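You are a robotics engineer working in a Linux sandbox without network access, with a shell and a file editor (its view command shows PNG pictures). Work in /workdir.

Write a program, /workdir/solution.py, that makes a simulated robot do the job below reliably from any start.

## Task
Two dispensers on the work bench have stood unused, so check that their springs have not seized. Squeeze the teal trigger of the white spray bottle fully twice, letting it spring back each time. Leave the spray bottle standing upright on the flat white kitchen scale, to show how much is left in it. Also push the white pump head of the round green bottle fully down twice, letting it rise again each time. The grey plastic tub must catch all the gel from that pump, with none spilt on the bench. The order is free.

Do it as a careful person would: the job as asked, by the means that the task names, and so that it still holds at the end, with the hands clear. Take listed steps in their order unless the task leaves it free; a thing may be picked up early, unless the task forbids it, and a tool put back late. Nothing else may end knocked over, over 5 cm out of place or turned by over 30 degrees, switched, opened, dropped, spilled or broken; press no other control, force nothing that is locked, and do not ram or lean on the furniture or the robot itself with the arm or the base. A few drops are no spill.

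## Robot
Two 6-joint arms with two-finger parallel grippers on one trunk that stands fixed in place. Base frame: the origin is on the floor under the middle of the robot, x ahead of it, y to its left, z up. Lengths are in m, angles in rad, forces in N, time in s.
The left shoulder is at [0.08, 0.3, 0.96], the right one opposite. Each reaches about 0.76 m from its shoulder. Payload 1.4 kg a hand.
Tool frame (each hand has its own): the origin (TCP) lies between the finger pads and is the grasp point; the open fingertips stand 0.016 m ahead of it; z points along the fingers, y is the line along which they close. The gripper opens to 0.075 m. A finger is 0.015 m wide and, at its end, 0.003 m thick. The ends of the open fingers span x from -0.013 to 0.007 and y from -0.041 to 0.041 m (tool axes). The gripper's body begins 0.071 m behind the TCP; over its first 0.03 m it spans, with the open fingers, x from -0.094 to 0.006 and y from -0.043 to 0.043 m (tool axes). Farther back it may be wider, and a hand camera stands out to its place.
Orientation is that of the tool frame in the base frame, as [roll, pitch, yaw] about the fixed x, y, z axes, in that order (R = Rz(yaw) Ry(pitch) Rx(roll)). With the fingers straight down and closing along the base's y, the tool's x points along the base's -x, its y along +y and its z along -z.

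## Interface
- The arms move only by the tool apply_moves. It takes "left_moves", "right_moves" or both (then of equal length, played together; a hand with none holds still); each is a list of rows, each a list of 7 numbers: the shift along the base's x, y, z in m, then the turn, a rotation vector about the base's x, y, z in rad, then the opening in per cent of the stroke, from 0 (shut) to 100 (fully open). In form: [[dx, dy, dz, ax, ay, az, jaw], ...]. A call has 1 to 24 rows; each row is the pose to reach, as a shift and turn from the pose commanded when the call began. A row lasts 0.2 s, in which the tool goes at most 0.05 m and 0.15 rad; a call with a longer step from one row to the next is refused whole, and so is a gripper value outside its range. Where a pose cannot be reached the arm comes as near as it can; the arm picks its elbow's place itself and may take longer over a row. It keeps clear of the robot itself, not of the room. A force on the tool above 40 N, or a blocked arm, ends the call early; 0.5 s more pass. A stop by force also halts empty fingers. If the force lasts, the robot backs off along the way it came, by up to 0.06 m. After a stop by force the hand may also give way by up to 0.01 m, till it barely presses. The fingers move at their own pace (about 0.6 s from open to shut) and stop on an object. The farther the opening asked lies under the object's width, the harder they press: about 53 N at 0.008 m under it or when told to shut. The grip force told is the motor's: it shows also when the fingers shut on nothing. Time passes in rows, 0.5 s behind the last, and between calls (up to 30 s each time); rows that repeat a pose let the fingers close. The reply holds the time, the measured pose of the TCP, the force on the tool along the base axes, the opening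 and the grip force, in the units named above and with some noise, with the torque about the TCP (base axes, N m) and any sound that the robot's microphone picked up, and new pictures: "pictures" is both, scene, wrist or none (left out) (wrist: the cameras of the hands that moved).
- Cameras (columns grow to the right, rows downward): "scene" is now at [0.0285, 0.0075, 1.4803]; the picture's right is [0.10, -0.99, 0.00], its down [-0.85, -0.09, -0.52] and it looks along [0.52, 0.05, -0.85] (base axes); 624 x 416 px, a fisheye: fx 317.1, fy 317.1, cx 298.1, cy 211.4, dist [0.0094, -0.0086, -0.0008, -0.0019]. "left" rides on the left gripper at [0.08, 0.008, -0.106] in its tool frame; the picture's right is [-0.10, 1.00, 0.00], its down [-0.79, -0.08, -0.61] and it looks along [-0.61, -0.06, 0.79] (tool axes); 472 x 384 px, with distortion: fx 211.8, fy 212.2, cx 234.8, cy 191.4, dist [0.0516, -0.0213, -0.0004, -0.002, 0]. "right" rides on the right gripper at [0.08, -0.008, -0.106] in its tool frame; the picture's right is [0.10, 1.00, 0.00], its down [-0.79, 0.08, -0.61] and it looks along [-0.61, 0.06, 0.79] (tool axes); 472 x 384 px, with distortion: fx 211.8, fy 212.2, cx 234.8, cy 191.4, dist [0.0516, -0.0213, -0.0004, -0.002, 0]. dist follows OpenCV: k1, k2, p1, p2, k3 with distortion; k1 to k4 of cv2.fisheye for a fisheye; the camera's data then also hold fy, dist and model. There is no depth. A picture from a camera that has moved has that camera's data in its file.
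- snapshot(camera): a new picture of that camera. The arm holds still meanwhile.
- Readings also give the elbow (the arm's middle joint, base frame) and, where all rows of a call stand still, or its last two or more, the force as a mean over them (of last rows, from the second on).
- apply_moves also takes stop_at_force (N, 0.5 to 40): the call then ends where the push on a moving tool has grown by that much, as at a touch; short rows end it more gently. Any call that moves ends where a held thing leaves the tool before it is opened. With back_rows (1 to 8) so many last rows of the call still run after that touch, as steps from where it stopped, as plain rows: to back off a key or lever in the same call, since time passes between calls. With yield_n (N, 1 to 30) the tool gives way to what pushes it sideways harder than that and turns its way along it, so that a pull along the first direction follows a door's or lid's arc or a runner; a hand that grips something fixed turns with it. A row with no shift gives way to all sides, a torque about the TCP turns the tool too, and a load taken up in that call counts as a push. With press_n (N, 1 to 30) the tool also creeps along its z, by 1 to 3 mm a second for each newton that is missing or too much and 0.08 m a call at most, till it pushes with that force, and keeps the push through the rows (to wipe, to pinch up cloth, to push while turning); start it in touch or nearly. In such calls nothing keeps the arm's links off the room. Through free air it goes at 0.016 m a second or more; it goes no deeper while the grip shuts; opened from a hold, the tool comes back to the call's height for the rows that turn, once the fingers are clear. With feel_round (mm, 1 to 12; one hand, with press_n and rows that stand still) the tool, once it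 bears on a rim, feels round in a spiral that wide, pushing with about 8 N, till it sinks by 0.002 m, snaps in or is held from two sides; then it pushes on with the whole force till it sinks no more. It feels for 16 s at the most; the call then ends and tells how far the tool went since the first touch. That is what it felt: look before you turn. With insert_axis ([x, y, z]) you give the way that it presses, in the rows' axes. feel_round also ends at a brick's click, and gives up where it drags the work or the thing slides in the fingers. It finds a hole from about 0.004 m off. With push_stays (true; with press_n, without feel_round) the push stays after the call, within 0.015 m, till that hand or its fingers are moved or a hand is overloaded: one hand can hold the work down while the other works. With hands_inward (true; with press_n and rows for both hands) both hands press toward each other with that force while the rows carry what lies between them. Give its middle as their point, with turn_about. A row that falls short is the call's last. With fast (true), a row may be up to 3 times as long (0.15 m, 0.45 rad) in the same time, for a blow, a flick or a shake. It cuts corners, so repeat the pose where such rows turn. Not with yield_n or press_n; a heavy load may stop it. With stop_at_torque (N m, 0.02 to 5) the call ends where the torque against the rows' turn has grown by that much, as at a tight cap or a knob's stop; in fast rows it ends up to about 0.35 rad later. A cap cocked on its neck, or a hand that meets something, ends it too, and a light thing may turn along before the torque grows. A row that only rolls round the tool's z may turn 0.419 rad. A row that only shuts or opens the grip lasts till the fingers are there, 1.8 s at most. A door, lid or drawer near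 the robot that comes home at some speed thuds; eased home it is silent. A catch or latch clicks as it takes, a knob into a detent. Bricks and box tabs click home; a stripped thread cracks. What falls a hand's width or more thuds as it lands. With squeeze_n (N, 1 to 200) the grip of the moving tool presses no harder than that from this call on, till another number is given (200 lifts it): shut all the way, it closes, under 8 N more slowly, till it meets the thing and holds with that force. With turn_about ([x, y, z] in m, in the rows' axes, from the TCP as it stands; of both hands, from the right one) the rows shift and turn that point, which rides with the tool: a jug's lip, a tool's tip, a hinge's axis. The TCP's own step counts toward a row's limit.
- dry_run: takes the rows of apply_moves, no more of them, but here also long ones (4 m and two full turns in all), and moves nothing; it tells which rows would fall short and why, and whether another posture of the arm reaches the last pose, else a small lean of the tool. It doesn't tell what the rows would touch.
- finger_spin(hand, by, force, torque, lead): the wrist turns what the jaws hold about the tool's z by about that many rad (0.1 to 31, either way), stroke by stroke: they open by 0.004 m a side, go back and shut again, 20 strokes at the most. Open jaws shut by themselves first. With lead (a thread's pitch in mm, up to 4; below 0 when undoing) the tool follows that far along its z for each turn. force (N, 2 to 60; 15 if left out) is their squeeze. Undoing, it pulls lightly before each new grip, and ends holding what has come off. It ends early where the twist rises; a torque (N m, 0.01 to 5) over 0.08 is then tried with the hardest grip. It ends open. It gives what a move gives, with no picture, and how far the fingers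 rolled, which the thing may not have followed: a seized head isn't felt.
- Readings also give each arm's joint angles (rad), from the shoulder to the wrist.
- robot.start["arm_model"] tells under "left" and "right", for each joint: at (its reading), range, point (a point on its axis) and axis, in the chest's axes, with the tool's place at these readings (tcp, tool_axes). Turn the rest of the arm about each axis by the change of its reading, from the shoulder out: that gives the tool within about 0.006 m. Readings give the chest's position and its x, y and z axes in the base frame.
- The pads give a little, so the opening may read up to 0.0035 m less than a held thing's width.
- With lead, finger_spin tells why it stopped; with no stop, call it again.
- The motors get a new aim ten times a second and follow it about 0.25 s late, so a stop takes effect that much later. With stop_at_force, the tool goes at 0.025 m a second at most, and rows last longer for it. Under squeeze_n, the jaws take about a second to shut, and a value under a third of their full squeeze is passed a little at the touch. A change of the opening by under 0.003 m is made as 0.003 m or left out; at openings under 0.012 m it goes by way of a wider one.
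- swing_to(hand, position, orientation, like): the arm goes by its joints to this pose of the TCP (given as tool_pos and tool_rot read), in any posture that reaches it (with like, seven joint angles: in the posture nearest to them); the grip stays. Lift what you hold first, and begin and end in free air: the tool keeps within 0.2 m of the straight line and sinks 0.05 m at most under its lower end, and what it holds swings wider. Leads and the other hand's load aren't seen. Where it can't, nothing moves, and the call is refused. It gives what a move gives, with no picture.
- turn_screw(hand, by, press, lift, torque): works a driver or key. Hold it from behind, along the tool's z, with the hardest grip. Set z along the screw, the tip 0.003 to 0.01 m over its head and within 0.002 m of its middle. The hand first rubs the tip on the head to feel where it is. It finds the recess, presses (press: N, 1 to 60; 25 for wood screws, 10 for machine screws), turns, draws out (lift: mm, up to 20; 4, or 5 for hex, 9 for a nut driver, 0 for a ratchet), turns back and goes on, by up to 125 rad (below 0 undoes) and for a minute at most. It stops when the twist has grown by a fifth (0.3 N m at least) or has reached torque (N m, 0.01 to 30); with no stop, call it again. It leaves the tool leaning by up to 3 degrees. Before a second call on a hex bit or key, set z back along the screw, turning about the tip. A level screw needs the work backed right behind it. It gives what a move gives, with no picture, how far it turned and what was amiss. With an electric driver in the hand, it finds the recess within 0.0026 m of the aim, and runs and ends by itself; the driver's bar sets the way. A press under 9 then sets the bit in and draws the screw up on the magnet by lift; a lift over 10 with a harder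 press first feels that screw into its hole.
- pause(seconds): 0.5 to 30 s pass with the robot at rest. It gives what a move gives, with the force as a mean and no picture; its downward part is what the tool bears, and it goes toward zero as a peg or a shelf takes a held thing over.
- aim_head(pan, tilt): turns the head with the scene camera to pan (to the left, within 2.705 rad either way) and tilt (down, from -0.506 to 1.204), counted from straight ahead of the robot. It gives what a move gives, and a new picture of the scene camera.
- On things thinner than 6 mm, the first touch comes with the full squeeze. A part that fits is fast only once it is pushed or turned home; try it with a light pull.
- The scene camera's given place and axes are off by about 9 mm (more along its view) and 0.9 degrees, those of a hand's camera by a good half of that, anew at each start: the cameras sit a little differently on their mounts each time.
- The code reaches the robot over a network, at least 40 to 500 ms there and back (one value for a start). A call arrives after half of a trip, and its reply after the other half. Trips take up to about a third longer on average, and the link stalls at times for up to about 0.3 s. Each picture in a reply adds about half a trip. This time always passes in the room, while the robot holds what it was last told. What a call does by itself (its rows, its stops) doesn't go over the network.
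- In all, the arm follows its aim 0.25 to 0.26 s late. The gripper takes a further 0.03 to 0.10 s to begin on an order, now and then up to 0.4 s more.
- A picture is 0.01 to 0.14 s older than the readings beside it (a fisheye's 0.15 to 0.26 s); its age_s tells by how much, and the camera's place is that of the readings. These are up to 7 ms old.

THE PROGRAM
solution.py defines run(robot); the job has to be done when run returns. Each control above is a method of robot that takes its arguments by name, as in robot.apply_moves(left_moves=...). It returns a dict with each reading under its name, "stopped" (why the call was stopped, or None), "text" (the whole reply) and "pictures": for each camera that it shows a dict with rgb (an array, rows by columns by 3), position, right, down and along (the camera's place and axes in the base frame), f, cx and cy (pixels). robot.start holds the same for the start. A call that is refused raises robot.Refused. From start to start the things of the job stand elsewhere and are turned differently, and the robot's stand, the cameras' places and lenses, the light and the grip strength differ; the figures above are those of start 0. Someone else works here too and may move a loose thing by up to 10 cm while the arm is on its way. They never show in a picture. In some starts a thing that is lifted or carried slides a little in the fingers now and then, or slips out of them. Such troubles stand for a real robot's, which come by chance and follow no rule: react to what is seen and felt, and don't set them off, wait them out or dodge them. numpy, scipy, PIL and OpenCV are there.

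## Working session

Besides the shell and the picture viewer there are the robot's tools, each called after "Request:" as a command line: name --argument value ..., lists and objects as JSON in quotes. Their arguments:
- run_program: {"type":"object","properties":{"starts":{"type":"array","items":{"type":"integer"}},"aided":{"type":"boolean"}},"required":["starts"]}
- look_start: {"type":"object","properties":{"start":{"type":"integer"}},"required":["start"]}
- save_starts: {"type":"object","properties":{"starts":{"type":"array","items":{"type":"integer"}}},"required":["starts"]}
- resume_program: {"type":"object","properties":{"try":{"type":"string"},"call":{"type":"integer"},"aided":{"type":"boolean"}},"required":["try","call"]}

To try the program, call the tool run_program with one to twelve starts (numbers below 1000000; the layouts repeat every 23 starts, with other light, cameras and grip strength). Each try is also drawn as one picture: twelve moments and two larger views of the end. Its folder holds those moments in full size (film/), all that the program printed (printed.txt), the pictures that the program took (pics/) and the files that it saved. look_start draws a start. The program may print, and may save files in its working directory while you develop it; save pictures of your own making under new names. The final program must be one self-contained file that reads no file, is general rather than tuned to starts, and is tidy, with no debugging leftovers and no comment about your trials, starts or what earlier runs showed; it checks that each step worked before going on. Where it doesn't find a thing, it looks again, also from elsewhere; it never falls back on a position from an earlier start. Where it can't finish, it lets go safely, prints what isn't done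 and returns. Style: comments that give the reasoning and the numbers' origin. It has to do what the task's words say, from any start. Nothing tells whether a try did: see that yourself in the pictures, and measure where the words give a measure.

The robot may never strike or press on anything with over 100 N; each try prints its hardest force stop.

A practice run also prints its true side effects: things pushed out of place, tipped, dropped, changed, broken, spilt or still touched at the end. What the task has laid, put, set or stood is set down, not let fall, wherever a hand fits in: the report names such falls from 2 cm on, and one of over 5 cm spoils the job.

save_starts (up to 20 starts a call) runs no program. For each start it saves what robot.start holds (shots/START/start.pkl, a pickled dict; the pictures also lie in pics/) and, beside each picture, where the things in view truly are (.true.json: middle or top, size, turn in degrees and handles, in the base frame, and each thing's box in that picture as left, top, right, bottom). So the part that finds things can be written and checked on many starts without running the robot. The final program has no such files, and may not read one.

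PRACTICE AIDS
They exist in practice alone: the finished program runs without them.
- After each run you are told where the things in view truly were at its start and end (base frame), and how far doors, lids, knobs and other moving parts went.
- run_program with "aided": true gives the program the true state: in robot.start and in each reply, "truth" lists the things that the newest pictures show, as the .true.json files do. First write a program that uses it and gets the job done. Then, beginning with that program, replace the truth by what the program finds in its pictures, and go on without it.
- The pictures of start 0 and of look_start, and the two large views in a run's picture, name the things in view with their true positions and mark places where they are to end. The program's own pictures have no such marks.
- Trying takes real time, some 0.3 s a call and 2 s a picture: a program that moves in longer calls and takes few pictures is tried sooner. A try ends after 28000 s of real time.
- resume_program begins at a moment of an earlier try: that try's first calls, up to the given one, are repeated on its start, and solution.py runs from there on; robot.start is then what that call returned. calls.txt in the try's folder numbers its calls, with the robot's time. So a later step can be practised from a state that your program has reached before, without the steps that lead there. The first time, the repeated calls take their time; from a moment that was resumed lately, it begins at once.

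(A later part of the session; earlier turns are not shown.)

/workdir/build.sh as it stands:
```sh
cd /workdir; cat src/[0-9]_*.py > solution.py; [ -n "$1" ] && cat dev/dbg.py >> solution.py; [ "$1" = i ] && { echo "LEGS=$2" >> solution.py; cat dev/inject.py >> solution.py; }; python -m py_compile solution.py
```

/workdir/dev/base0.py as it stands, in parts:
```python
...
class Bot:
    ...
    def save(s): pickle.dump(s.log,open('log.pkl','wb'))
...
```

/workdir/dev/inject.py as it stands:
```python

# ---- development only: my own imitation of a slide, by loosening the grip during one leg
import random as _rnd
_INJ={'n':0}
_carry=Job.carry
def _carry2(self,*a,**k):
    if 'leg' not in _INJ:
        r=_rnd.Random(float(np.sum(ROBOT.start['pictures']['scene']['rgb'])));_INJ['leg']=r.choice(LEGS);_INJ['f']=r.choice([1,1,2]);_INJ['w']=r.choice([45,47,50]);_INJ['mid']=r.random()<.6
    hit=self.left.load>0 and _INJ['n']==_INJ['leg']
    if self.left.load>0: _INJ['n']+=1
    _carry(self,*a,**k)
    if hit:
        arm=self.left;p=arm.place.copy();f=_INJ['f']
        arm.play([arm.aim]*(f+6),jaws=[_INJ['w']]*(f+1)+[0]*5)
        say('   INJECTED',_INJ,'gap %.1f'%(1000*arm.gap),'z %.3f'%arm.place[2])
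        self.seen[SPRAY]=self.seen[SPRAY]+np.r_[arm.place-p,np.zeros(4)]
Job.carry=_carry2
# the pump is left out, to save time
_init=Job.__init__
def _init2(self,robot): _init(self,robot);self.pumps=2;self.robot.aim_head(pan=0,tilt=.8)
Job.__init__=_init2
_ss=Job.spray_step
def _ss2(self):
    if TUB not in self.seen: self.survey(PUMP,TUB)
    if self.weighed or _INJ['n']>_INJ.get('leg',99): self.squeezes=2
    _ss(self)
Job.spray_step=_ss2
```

Request:
run_program --starts '[18,19,20,21,22]' --aided false

```text
start 18: the program ran to its end; ended at 251 s after 181 calls; force stops 0; side effects: none; picture: runs/037_start18/film.png
truly, at the start (base frame, m): spray bottle trigger middle [0.457, -0.003, 1.085], turned to -0.0 degrees (shut 0.0, open 20.0); spray bottle middle [0.494, 0.0, 0.995], turned 5.0 degrees; kitchen scale pan top [0.548, 0.21, 0.878], turned -90.0 degrees; stain gel pump middle [0.592, -0.2, 1.038], slid to -0.0 (shut 0.0, open 0.013); kitchen scale tare button middle [0.444, 0.155, 0.879], slid to -0.0 (shut 0.0, open 0.002); kitchen scale middle [0.53, 0.21, 0.869], turned -90.0 degrees; drip tub middle [0.57, -0.25, 0.91], turned 90.0 degrees; stain gel pump bottle middle [0.57, -0.2, 0.934], turned 90.0 degrees; sponge middle [0.7, 0.27, 0.876]; face cloth middle [0.53, 0.629, 0.863], its own corners [[0.621, 0.522, 0.863], [0.638, 0.718, 0.863], [0.442, 0.733, 0.863], [0.422, 0.54, 0.864]], 100% lying open; soap end middle [0.73, 0.08, 0.867], turned 60.0 degrees; dosing cup middle [0.82, 0.35, 0.898], turned -90.0 degrees; enamel bowl middle [0.82, 0.18, 0.888], turned 90.0 degrees; stirring paddle middle [0.72, 0.6, 0.865], turned 110.0 degrees; docket pad middle [0.72, -0.47, 0.864], turned -90.0 degrees
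truly, at the end (base frame, m): spray bottle trigger middle [0.523, 0.257, 1.103], turned to -0.0 degrees (shut 0.0, open 20.0); spray bottle middle [0.54, 0.224, 1.013], turned -63.0 degrees; kitchen scale pan top [0.548, 0.21, 0.878], turned -90.0 degrees; stain gel pump middle [0.592, -0.2, 1.038], slid to -0.0 (shut 0.0, open 0.013); stain gel pump bottle middle [0.57, -0.2, 0.934], turned 90.0 degrees; kitchen scale middle [0.53, 0.21, 0.869], turned -90.0 degrees; drip tub middle [0.57, -0.25, 0.91], turned 90.0 degrees; sponge middle [0.7, 0.27, 0.876]; face cloth middle [0.53, 0.629, 0.863], its own corners [[0.621, 0.522, 0.863], [0.638, 0.718, 0.863], [0.442, 0.733, 0.863], [0.422, 0.54, 0.864]], 100% lying open
truly, parts that move: spray bottle trigger turns from 0 (shut) to 20 (open) degrees: -0 at the start, -0 to 19.7 on the way, -0 at the end; stain gel pump slides from 0 (shut) to 13 (open) mm: -0 at the start, -0 to 13 on the way, -0 at the end; kitchen scale tare button slides from 0 (shut) to 2 (open) mm: -0 at the start, -0 to -0 on the way, -0 at the end; bobble remover switch turns from 0 (shut) to 50 (open) degrees: -0 at the start, -0 to -0 on the way, -0 at the end
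setback: the spray bottle slides in the fingers
setback: the trigger does not spring back
done

start 19: the program ran to its end; ended at 206 s after 142 calls; force stops 0; side effects: none; picture: runs/037_start19/film.png
truly, at the start (base frame, m): spray bottle trigger middle [0.635, 0.103, 1.085], turned to -0.0 degrees (shut 0.0, open 20.0); spray bottle middle [0.612, 0.131, 0.995], turned 129.0 degrees; stain gel pump middle [0.592, -0.1, 1.038], slid to -0.0 (shut 0.0, open 0.013); kitchen scale tare button middle [0.444, 0.255, 0.879], slid to -0.0 (shut 0.0, open 0.002); kitchen scale middle [0.53, 0.31, 0.869], turned -90.0 degrees; drip tub middle [0.57, -0.15, 0.91], turned 90.0 degrees; sponge middle [0.7, 0.37, 0.876]; stain gel pump bottle middle [0.57, -0.1, 0.934], turned 90.0 degrees; docket pad middle [0.72, -0.37, 0.864], turned -90.0 degrees; enamel bowl middle [0.82, 0.28, 0.888], turned 90.0 degrees; dosing cup middle [0.82, 0.45, 0.898], turned -90.0 degrees
truly, at the end (base frame, m): spray bottle trigger middle [0.564, 0.279, 1.103], turned to -0.0 degrees (shut 0.0, open 20.0); spray bottle middle [0.542, 0.309, 1.013], turned 127.0 degrees; kitchen scale pan top [0.548, 0.31, 0.878], turned -90.0 degrees; stain gel pump middle [0.592, -0.1, 1.038], slid to -0.0 (shut 0.0, open 0.013); kitchen scale middle [0.53, 0.31, 0.869], turned -90.0 degrees; drip tub middle [0.57, -0.15, 0.91], turned 90.0 degrees; stain gel pump bottle middle [0.57, -0.1, 0.934], turned 90.0 degrees; sponge middle [0.7, 0.37, 0.876]
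truly, parts that move: spray bottle trigger turns from 0 (shut) to 20 (open) degrees: -0 at the start, -0 to 20 on the way, -0 at the end; stain gel pump slides from 0 (shut) to 13 (open) mm: -0 at the start, -0 to 12.4 on the way, -0 at the end; kitchen scale tare button slides from 0 (shut) to 2 (open) mm: -0 at the start, -0 to -0 on the way, -0 at the end; bobble remover switch turns from 0 (shut) to 50 (open) degrees: -0 at the start, -0 to -0 on the way, -0 at the end
done

start 20: the program ran to its end; ended at 145 s after 117 calls; force stops 0; side effects: none; picture: runs/037_start20/film.png
truly, at the start (base frame, m): spray bottle trigger middle [0.476, 0.036, 1.085], turned to -0.0 degrees (shut 0.0, open 20.0); spray bottle middle [0.469, 0.072, 0.995], turned 102.0 degrees; kitchen scale pan top [0.548, 0.26, 0.878], turned -90.0 degrees; stain gel pump middle [0.592, -0.15, 1.038], slid to -0.0 (shut 0.0, open 0.013); kitchen scale middle [0.53, 0.26, 0.869], turned -90.0 degrees; drip tub middle [0.57, -0.2, 0.91], turned 90.0 degrees; sponge middle [0.7, 0.32, 0.876]; stain gel pump bottle middle [0.57, -0.15, 0.934], turned 90.0 degrees; enamel bowl middle [0.82, 0.23, 0.888], turned 90.0 degrees; docket pad middle [0.72, -0.42, 0.864], turned -90.0 degrees; dosing cup middle [0.82, 0.4, 0.898], turned -90.0 degrees
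truly, at the end (base frame, m): spray bottle trigger middle [0.574, 0.229, 1.103], turned to -0.0 degrees (shut 0.0, open 20.0); spray bottle middle [0.555, 0.261, 1.013], turned 120.0 degrees; kitchen scale pan top [0.548, 0.26, 0.878], turned -90.0 degrees; stain gel pump middle [0.592, -0.15, 1.038], slid to -0.0 (shut 0.0, open 0.013); kitchen scale middle [0.53, 0.26, 0.869], turned -90.0 degrees; stain gel pump bottle middle [0.57, -0.15, 0.934], turned 90.0 degrees; drip tub middle [0.57, -0.2, 0.91], turned 90.0 degrees; sponge middle [0.7, 0.32, 0.876]
truly, parts that move: spray bottle trigger turns from 0 (shut) to 20 (open) degrees: -0 at the start, -0 to 20 on the way, -0 at the end; stain gel pump slides from 0 (shut) to 13 (open) mm: -0 at the start, -0 to 13 on the way, -0 at the end; kitchen scale tare button slides from 0 (shut) to 2 (open) mm: -0 at the start, -0 to -0 on the way, -0 at the end; bobble remover switch turns from 0 (shut) to 50 (open) degrees: -0 at the start, -0 to -0 on the way, -0 at the end
done

start 21: the program ran to its end; ended at 163 s after 138 calls; force stops 0; side effects: none; picture: runs/037_start21/film.png
truly, at the start (base frame, m): spray bottle middle [0.551, 0.112, 0.995], turned 176.0 degrees; kitchen scale pan top [0.548, 0.26, 0.878], turned -90.0 degrees; stain gel pump middle [0.592, -0.15, 1.038], slid to -0.0 (shut 0.0, open 0.013); kitchen scale tare button middle [0.444, 0.205, 0.879], slid to -0.0 (shut 0.0, open 0.002); kitchen scale middle [0.53, 0.26, 0.869], turned -90.0 degrees; drip tub middle [0.57, -0.2, 0.91], turned 90.0 degrees; sponge middle [0.7, 0.32, 0.876]; stain gel pump bottle middle [0.57, -0.15, 0.934], turned 90.0 degrees; face cloth middle [0.53, 0.679, 0.863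], its own corners [[0.621, 0.572, 0.863], [0.638, 0.768, 0.863], [0.442, 0.783, 0.863], [0.422, 0.59, 0.864]], 100% lying open; enamel bowl middle [0.82, 0.23, 0.888], turned 90.0 degrees; docket pad middle [0.72, -0.42, 0.864], turned -90.0 degrees; dosing cup middle [0.82, 0.4, 0.898], turned -90.0 degrees; soap end middle [0.76, 0.06, 0.863], turned 110.0 degrees
truly, at the end (base frame, m): spray bottle trigger middle [0.556, 0.232, 1.103], turned to -0.0 degrees (shut 0.0, open 20.0); spray bottle middle [0.536, 0.263, 1.013], turned 123.0 degrees; stain gel pump middle [0.592, -0.15, 1.038], slid to -0.0 (shut 0.0, open 0.013); kitchen scale middle [0.53, 0.26, 0.869], turned -90.0 degrees; stain gel pump bottle middle [0.57, -0.15, 0.934], turned 90.0 degrees; drip tub middle [0.57, -0.2, 0.91], turned 90.0 degrees; sponge middle [0.7, 0.32, 0.876]
truly, parts that move: stain gel pump slides from 0 (shut) to 13 (open) mm: -0 at the start, -0 to 13 on the way, -0 at the end; kitchen scale tare button slides from 0 (shut) to 2 (open) mm: -0 at the start, -0 to -0 on the way, -0 at the end; spray bottle trigger turns from 0 (shut) to 20 (open) degrees: -0 at the start, -0 to 20 on the way, -0 at the end; bobble remover switch turns from 0 (shut) to 50 (open) degrees: -0 at the start, -0 to -0 on the way, -0 at the end
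done

start 22: the program ran to its end; ended at 202 s after 148 calls; force stops 0; side effects: none; picture: runs/037_start22/film.png
truly, at the start (base frame, m): spray bottle trigger middle [0.519, -0.019, 1.085], turned to -0.0 degrees (shut 0.0, open 20.0); spray bottle middle [0.49, 0.003, 0.995], turned 142.0 degrees; kitchen scale pan top [0.548, 0.21, 0.878], turned -90.0 degrees; stain gel pump middle [0.592, -0.2, 1.038], slid to -0.0 (shut 0.0, open 0.013); kitchen scale tare button middle [0.444, 0.155, 0.879], slid to -0.0 (shut 0.0, open 0.002); kitchen scale middle [0.53, 0.21, 0.869], turned -90.0 degrees; drip tub middle [0.57, -0.25, 0.91], turned 90.0 degrees; stain gel pump bottle middle [0.57, -0.2, 0.934], turned 90.0 degrees; sponge middle [0.7, 0.27, 0.876]; face cloth middle [0.53, 0.629, 0.863], its own corners [[0.621, 0.522, 0.863], [0.638, 0.718, 0.863], [0.442, 0.733, 0.863], [0.422, 0.54, 0.864]], 100% lying open; soap end middle [0.73, 0.08, 0.867], turned 60.0 degrees; dosing cup middle [0.82, 0.35, 0.898], turned -90.0 degrees; enamel bowl middle [0.82, 0.18, 0.888], turned 90.0 degrees; stirring paddle middle [0.72, 0.6, 0.865], turned 110.0 degrees; docket pad middle [0.72, -0.47, 0.864], turned -90.0 degrees
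truly, at the end (base frame, m): spray bottle trigger middle [0.561, 0.177, 1.103], turned to -0.0 degrees (shut 0.0, open 20.0); spray bottle middle [0.544, 0.21, 1.013], turned 117.0 degrees; kitchen scale pan top [0.548, 0.21, 0.878], turned -90.0 degrees; stain gel pump middle [0.592, -0.2, 1.038], slid to -0.0 (shut 0.0, open 0.013); stain gel pump bottle middle [0.57, -0.2, 0.934], turned 90.0 degrees; drip tub middle [0.57, -0.25, 0.91], turned 90.0 degrees; kitchen scale middle [0.53, 0.21, 0.869], turned -90.0 degrees; sponge middle [0.7, 0.27, 0.876]; face cloth middle [0.53, 0.629, 0.863], its own corners [[0.621, 0.522, 0.863], [0.638, 0.718, 0.863], [0.442, 0.733, 0.863], [0.422, 0.54, 0.864]], 100% lying open
truly, parts that move: spray bottle trigger turns from 0 (shut) to 20 (open) degrees: -0 at the start, -0 to 20 on the way, -0 at the end; stain gel pump slides from 0 (shut) to 13 (open) mm: -0 at the start, -0 to 13 on the way, -0 at the end; kitchen scale tare button slides from 0 (shut) to 2 (open) mm: -0 at the start, -0 to -0 on the way, -0 at the end; bobble remover switch turns from 0 (shut) to 50 (open) degrees: -0 at the start, -0 to -0 on the way, -0 at the end
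setback: the spout is not seen to be over the tub
done
```

```bash
cd /workdir && ls runs/037_start19 runs/037_start19/pics | head -80; head -c 1500 runs/037_start19/calls.txt
```

```text
runs/037_start19:
calls.txt
film
film.png
pics
printed.txt
solution.py

runs/037_start19/pics:
000_left.json
000_left.png
000_right.json
000_right.png
000_scene.json
000_scene.png
002_left.json
002_left.png
007_right.json
007_right.png
010_scene.json
010_scene.png
011_scene.json
011_scene.png
015_right.json
015_right.png
018_right.json
018_right.png
019_scene.json
019_scene.png
021_right.json
021_right.png
024_right.json
024_right.png
026_right.json
026_right.png
028_right.json
028_right.png
031_right.json
031_right.png
033_right.json
033_right.png
038_right.json
038_right.png
041_right.json
041_right.png
043_scene.json
043_scene.png
045_right.json
045_right.png
048_right.json
048_right.png
050_right.json
050_right.png
052_right.json
052_right.png
055_right.json
055_right.png
057_right.json
057_right.png
059_right.json
059_right.png
063_right.json
063_right.png
069_scene.json
069_scene.png
070_scene.json
070_scene.png
074_left.json
074_left.png
077_left.json
077_left.png
080_left.json
080_left.png
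083_left.json
083_left.png
087_left.json
087_left.png
090_left.json
090_left.png
094_scene.json
1 1.4 s apply_moves
2 1.6 s snapshot
3 5.9 s apply_moves
4 7.4 s apply_moves
5 8.3 s apply_moves
6 8.5 s snapshot
7 13.0 s apply_moves
8 14.3 s aim_head
9 14.6 s snapshot
10 21.6 s apply_moves
11 22.4 s apply_moves
12 22.6 s snapshot
13 24.5 s apply_moves
14 25.4 s apply_moves
15 25.6 s snapshot
16 26.4 s snapshot
17 29.8 s apply_moves
18 30.0 s snapshot
19 32.2 s apply_moves
20 32.4 s snapshot
21 34.3 s apply_moves
22 34.4 s snapshot
23 36.5 s apply_moves
24 36.7 s snapshot
25 38.7 s apply_moves
26 38.9 s snapshot
27 40.9 s apply_moves
28 41.1 s snapshot
29 44.2 s apply_moves
30 45.6 s apply_moves
31 46.5 s apply_moves
32 46.7 s snapshot
33 48.1 s apply_moves
34 49.0 s apply_moves
35 49.2 s snapshot
36 50.0 s snapshot
37 54.7 s apply_moves
38 54.9 s snapshot
39 57.1 s apply_moves
40 57.3 s snapshot
41 59.1 s apply_moves
42 59.3 s snapshot
43 61.5 s apply_moves
44 61.7 s snapshot
45 63.8 s apply_moves
46 64.0 s snapshot
47 65.8 s apply_moves
48 66.0 s snapshot
49 68.1 s apply_moves
50 68.3 s snapshot
51 71.6 s apply_moves
52 73.0 s apply_moves
53 73.2 s snapshot
54 74.6 s apply_moves
55 75.9 s apply_moves
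56 80.2 s apply_moves
57 81.2 s apply_moves
58 82.4 s aim_head
59 82.7 s snapshot
60 89.8 s apply_moves
61 90.7 s apply_moves
62 90.9 s snapshot
63 93.3 s apply_moves
64 94.2 s apply_moves
65 94.4 s snapshot
66 96.1 s apply_moves
67 96.3 s snapshot
68 97.9 s apply_moves
69 98.8 s apply_moves
70 99.0 s snapshot
71 100.4 s apply_moves
72 101.3 s apply_moves
73 101.5 s snapshot
```

View /workdir/runs/037_start18/film.png

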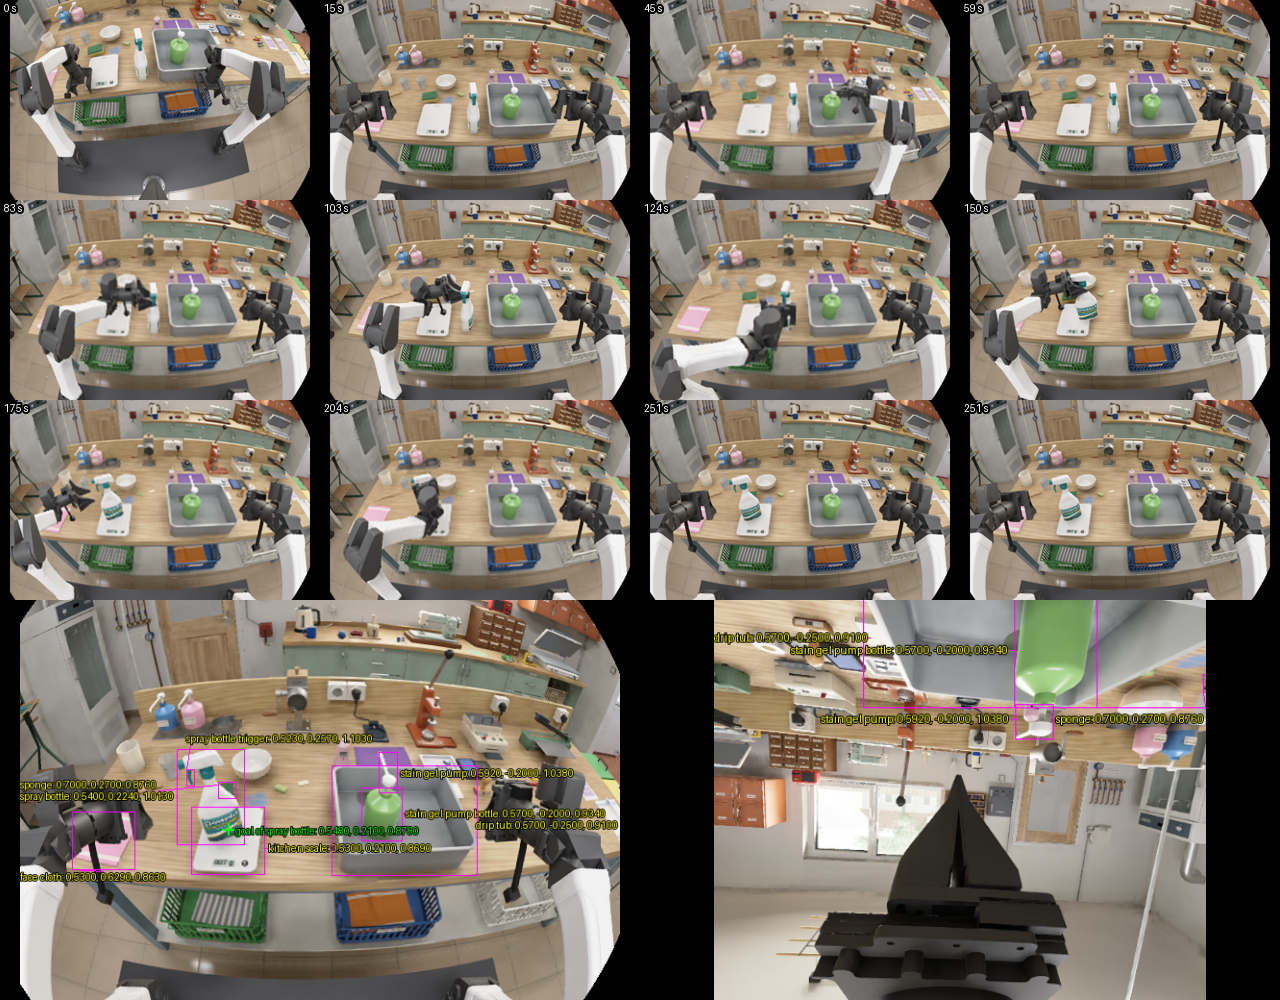

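```bash
cd /workdir && tail -48 runs/037_start18/calls.txt | tr '\n' ';'; ls runs/037_start18/pics/*left.png | tail -16; python - <<'E'
from PIL import Image,ImageDraw
import glob
def sheet(fs,out,box,cols,sc=1.0):
    w,h=int((box[2]-box[0])*sc),int((box[3]-box[1])*sc)
    S=Image.new('RGB',(w*cols,h*((len(fs)+cols-1)//cols)))
    for i,f in enumerate(fs):
        im=Image.open(f).crop(box).resize((w,h),Image.LANCZOS);ImageDraw.Draw(im).text((3,3),f.split('/')[-1],fill='yellow');S.paste(im,(w*(i%cols),h*(i//cols)))
    S.save(out)
sheet(sorted(glob.glob('runs/037_start18/pics/*left.png'))[-12:],'tmp/s18.png',(100,60,380,300),4,1.2)
sheet(sorted(glob.glob('runs/037_start19/pics/*right.png'))[3:],'tmp/s19.png',(130,80,330,280),6,1.2)
E
```

```text
134 190.9 s snapshot;135 193.1 s apply_moves;136 193.2 s snapshot;137 194.5 s apply_moves;138 194.7 s snapshot;139 196.0 s apply_moves;140 196.2 s snapshot;141 197.9 s apply_moves;142 198.0 s snapshot;143 199.4 s apply_moves;144 199.5 s snapshot;145 200.9 s apply_moves;146 201.7 s apply_moves;147 201.9 s snapshot;148 204.2 s apply_moves;149 206.1 s apply_moves;150 206.2 s snapshot;151 209.1 s apply_moves;152 214.3 s apply_moves;153 215.2 s apply_moves;154 216.3 s aim_head;155 216.5 s snapshot;156 221.1 s apply_moves;157 221.2 s snapshot;158 223.8 s apply_moves;159 224.6 s apply_moves;160 224.8 s snapshot;161 227.1 s apply_moves;162 227.3 s snapshot;163 228.6 s apply_moves;164 229.5 s apply_moves;165 229.7 s snapshot;166 231.0 s apply_moves;167 231.2 s snapshot;168 232.9 s apply_moves;169 233.8 s apply_moves;170 233.9 s snapshot;171 235.3 s apply_moves;172 236.2 s apply_moves;173 236.3 s snapshot;174 238.6 s apply_moves;175 240.5 s apply_moves;176 240.6 s snapshot;177 243.3 s apply_moves;178 248.6 s apply_moves;179 249.4 s apply_moves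;180 250.6 s aim_head;181 250.8 s snapshot;runs/037_start18/pics/152_left.png
runs/037_start18/pics/155_left.png
runs/037_start18/pics/157_left.png
runs/037_start18/pics/159_left.png
runs/037_start18/pics/161_left.png
runs/037_start18/pics/163_left.png
runs/037_start18/pics/166_left.png
runs/037_start18/pics/170_left.png
runs/037_start18/pics/178_left.png
runs/037_start18/pics/181_left.png
runs/037_start18/pics/183_left.png
runs/037_start18/pics/187_left.png
runs/037_start18/pics/189_left.png
runs/037_start18/pics/192_left.png
runs/037_start18/pics/195_left.png
runs/037_start18/pics/198_left.png
```

View /workdir/tmp/s18.png

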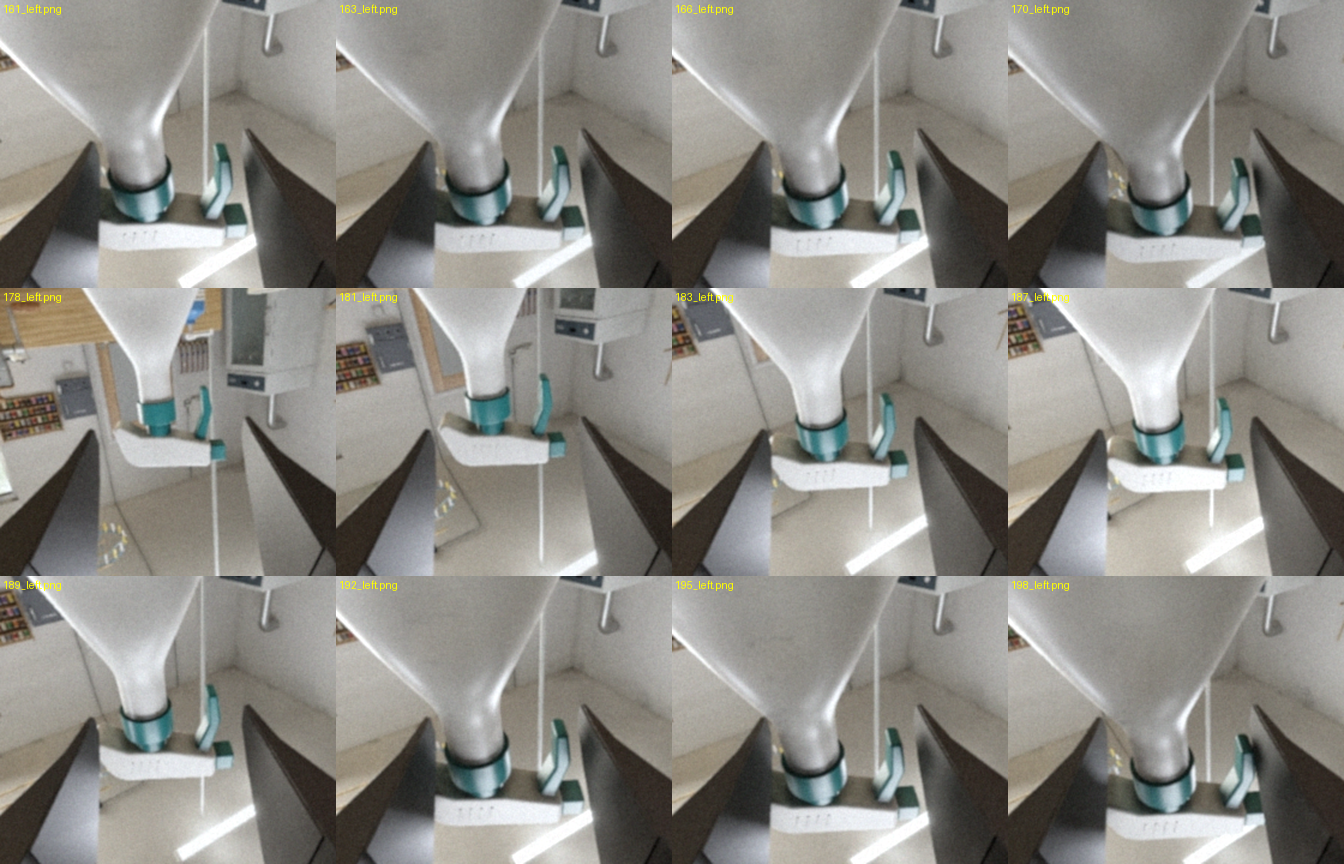

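View /workdir/tmp/s19.png

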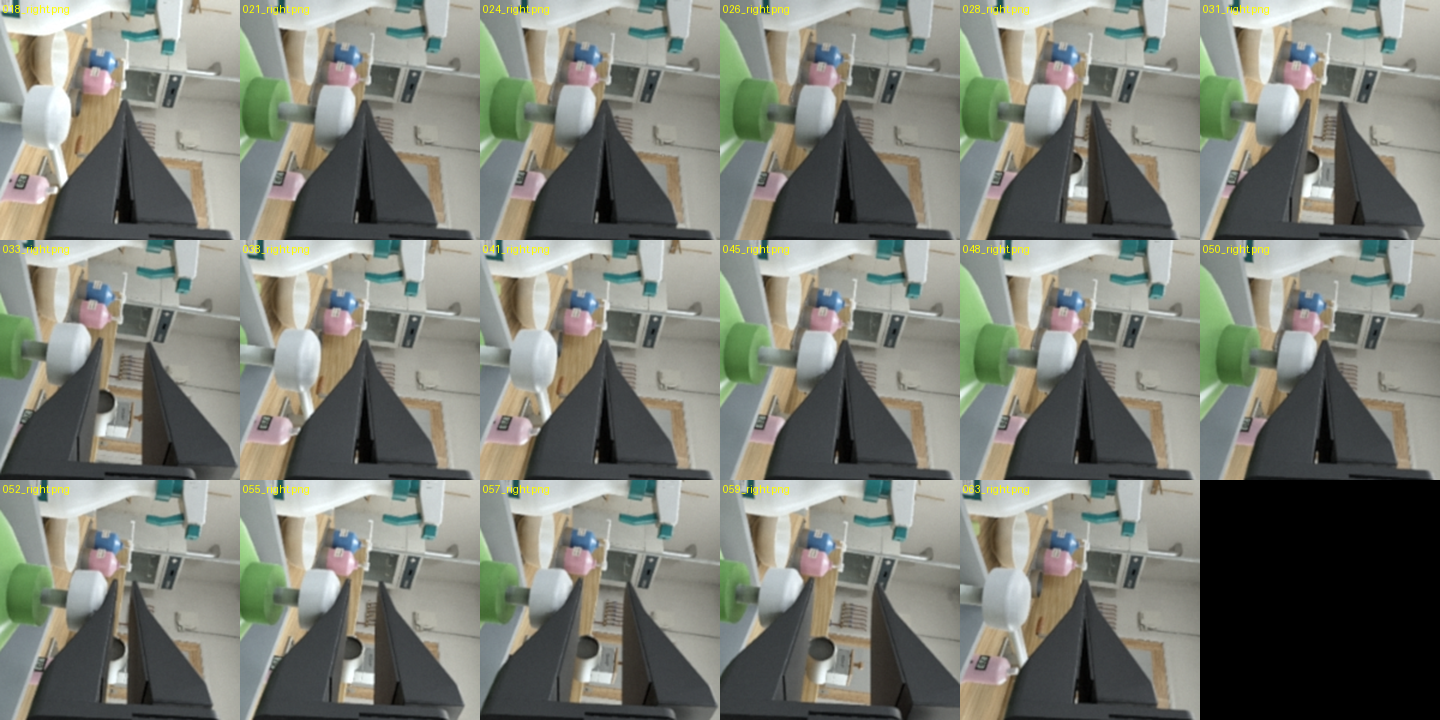

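```bash
cd /workdir && cp solution.py tmp/solution_037.py && sh build.sh d && python sum.py 02[6-9] 03 2>/dev/null | grep -B1 "^  pump" | grep -v "^--" | paste - - | awk '{print $1; $1="";print}' | sed -e 's/.*pump //' | paste - - | awk 'NF>9' | cut -c1-260
```

```text
026_start69	0.78/0.82@137 0.88/0.92@155 0.89/0.95@157 0.89/0.96@155 0.97/0.99@164 1.00/1.00@169 | 0.76/0.78@128 0.85/0.91@150 0.89/0.95@152 0.89/0.96@154 0.93/1.00@159 1.00/1.00@165 |
```

Request:
run_program --starts '[19,22]' --aided true

```text
start 19: the program ran to its end; ended at 190 s after 135 calls; force stops 0; side effects: none; picture: runs/038_start19/film.png
truly, at the start (base frame, m): spray bottle trigger middle [0.635, 0.103, 1.085], turned to -0.0 degrees (shut 0.0, open 20.0); spray bottle middle [0.612, 0.131, 0.995], turned 129.0 degrees; stain gel pump middle [0.592, -0.1, 1.038], slid to -0.0 (shut 0.0, open 0.013); kitchen scale tare button middle [0.444, 0.255, 0.879], slid to -0.0 (shut 0.0, open 0.002); kitchen scale middle [0.53, 0.31, 0.869], turned -90.0 degrees; drip tub middle [0.57, -0.15, 0.91], turned 90.0 degrees; sponge middle [0.7, 0.37, 0.876]; stain gel pump bottle middle [0.57, -0.1, 0.934], turned 90.0 degrees; docket pad middle [0.72, -0.37, 0.864], turned -90.0 degrees; enamel bowl middle [0.82, 0.28, 0.888], turned 90.0 degrees; dosing cup middle [0.82, 0.45, 0.898], turned -90.0 degrees
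truly, at the end (base frame, m): spray bottle trigger middle [0.571, 0.278, 1.103], turned to -0.0 degrees (shut 0.0, open 20.0); spray bottle middle [0.548, 0.307, 1.013], turned 128.0 degrees; kitchen scale pan top [0.548, 0.31, 0.878], turned -90.0 degrees; stain gel pump middle [0.592, -0.1, 1.038], slid to -0.0 (shut 0.0, open 0.013); kitchen scale middle [0.53, 0.31, 0.869], turned -90.0 degrees; drip tub middle [0.57, -0.15, 0.91], turned 90.0 degrees; stain gel pump bottle middle [0.57, -0.1, 0.934], turned 90.0 degrees; sponge middle [0.7, 0.37, 0.876]
truly, parts that move: spray bottle trigger turns from 0 (shut) to 20 (open) degrees: -0 at the start, -0 to 20 on the way, -0 at the end; stain gel pump slides from 0 (shut) to 13 (open) mm: -0 at the start, -0 to 12.4 on the way, -0 at the end; kitchen scale tare button slides from 0 (shut) to 2 (open) mm: -0 at the start, -0 to -0 on the way, -0 at the end; bobble remover switch turns from 0 (shut) to 50 (open) degrees: -0 at the start, -0 to -0 on the way, -0 at the end
done

start 22: the program ran to its end; ended at 257 s after 191 calls; force stops 0; side effects: none; picture: runs/038_start22/film.png
truly, at the start (base frame, m): spray bottle trigger middle [0.519, -0.019, 1.085], turned to -0.0 degrees (shut 0.0, open 20.0); spray bottle middle [0.49, 0.003, 0.995], turned 142.0 degrees; kitchen scale pan top [0.548, 0.21, 0.878], turned -90.0 degrees; stain gel pump middle [0.592, -0.2, 1.038], slid to -0.0 (shut 0.0, open 0.013); kitchen scale tare button middle [0.444, 0.155, 0.879], slid to -0.0 (shut 0.0, open 0.002); kitchen scale middle [0.53, 0.21, 0.869], turned -90.0 degrees; drip tub middle [0.57, -0.25, 0.91], turned 90.0 degrees; stain gel pump bottle middle [0.57, -0.2, 0.934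], turned 90.0 degrees; sponge middle [0.7, 0.27, 0.876]; face cloth middle [0.53, 0.629, 0.863], its own corners [[0.621, 0.522, 0.863], [0.638, 0.718, 0.863], [0.442, 0.733, 0.863], [0.422, 0.54, 0.864]], 100% lying open; soap end middle [0.73, 0.08, 0.867], turned 60.0 degrees; dosing cup middle [0.82, 0.35, 0.898], turned -90.0 degrees; enamel bowl middle [0.82, 0.18, 0.888], turned 90.0 degrees; stirring paddle middle [0.72, 0.6, 0.865], turned 110.0 degrees; docket pad middle [0.72, -0.47, 0.864], turned -90.0 degrees
truly, at the end (base frame, m): spray bottle trigger middle [0.562, 0.177, 1.103], turned to -0.0 degrees (shut 0.0, open 20.0); spray bottle middle [0.545, 0.21, 1.013], turned 117.0 degrees; kitchen scale pan top [0.548, 0.21, 0.878], turned -90.0 degrees; stain gel pump middle [0.592, -0.2, 1.038], slid to -0.0 (shut 0.0, open 0.013); stain gel pump bottle middle [0.57, -0.2, 0.934], turned 90.0 degrees; drip tub middle [0.57, -0.25, 0.91], turned 90.0 degrees; kitchen scale middle [0.53, 0.21, 0.869], turned -90.0 degrees; sponge middle [0.7, 0.27, 0.876]; face cloth middle [0.53, 0.629, 0.863], its own corners [[0.621, 0.522, 0.863], [0.638, 0.718, 0.863], [0.442, 0.733, 0.863], [0.422, 0.54, 0.864]], 100% lying open
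truly, parts that move: spray bottle trigger turns from 0 (shut) to 20 (open) degrees: -0 at the start, -0 to 20 on the way, -0 at the end; stain gel pump slides from 0 (shut) to 13 (open) mm: -0 at the start, -0 to 13 on the way, -0 at the end; kitchen scale tare button slides from 0 (shut) to 2 (open) mm: -0 at the start, -0 to -0 on the way, -0 at the end; bobble remover switch turns from 0 (shut) to 50 (open) degrees: -0 at the start, -0 to -0 on the way, -0 at the end
setback: the spout is not seen to be over the tub
setback: the spout is not seen to be over the tub
setback: the spout is not seen to be over the tub
done
```

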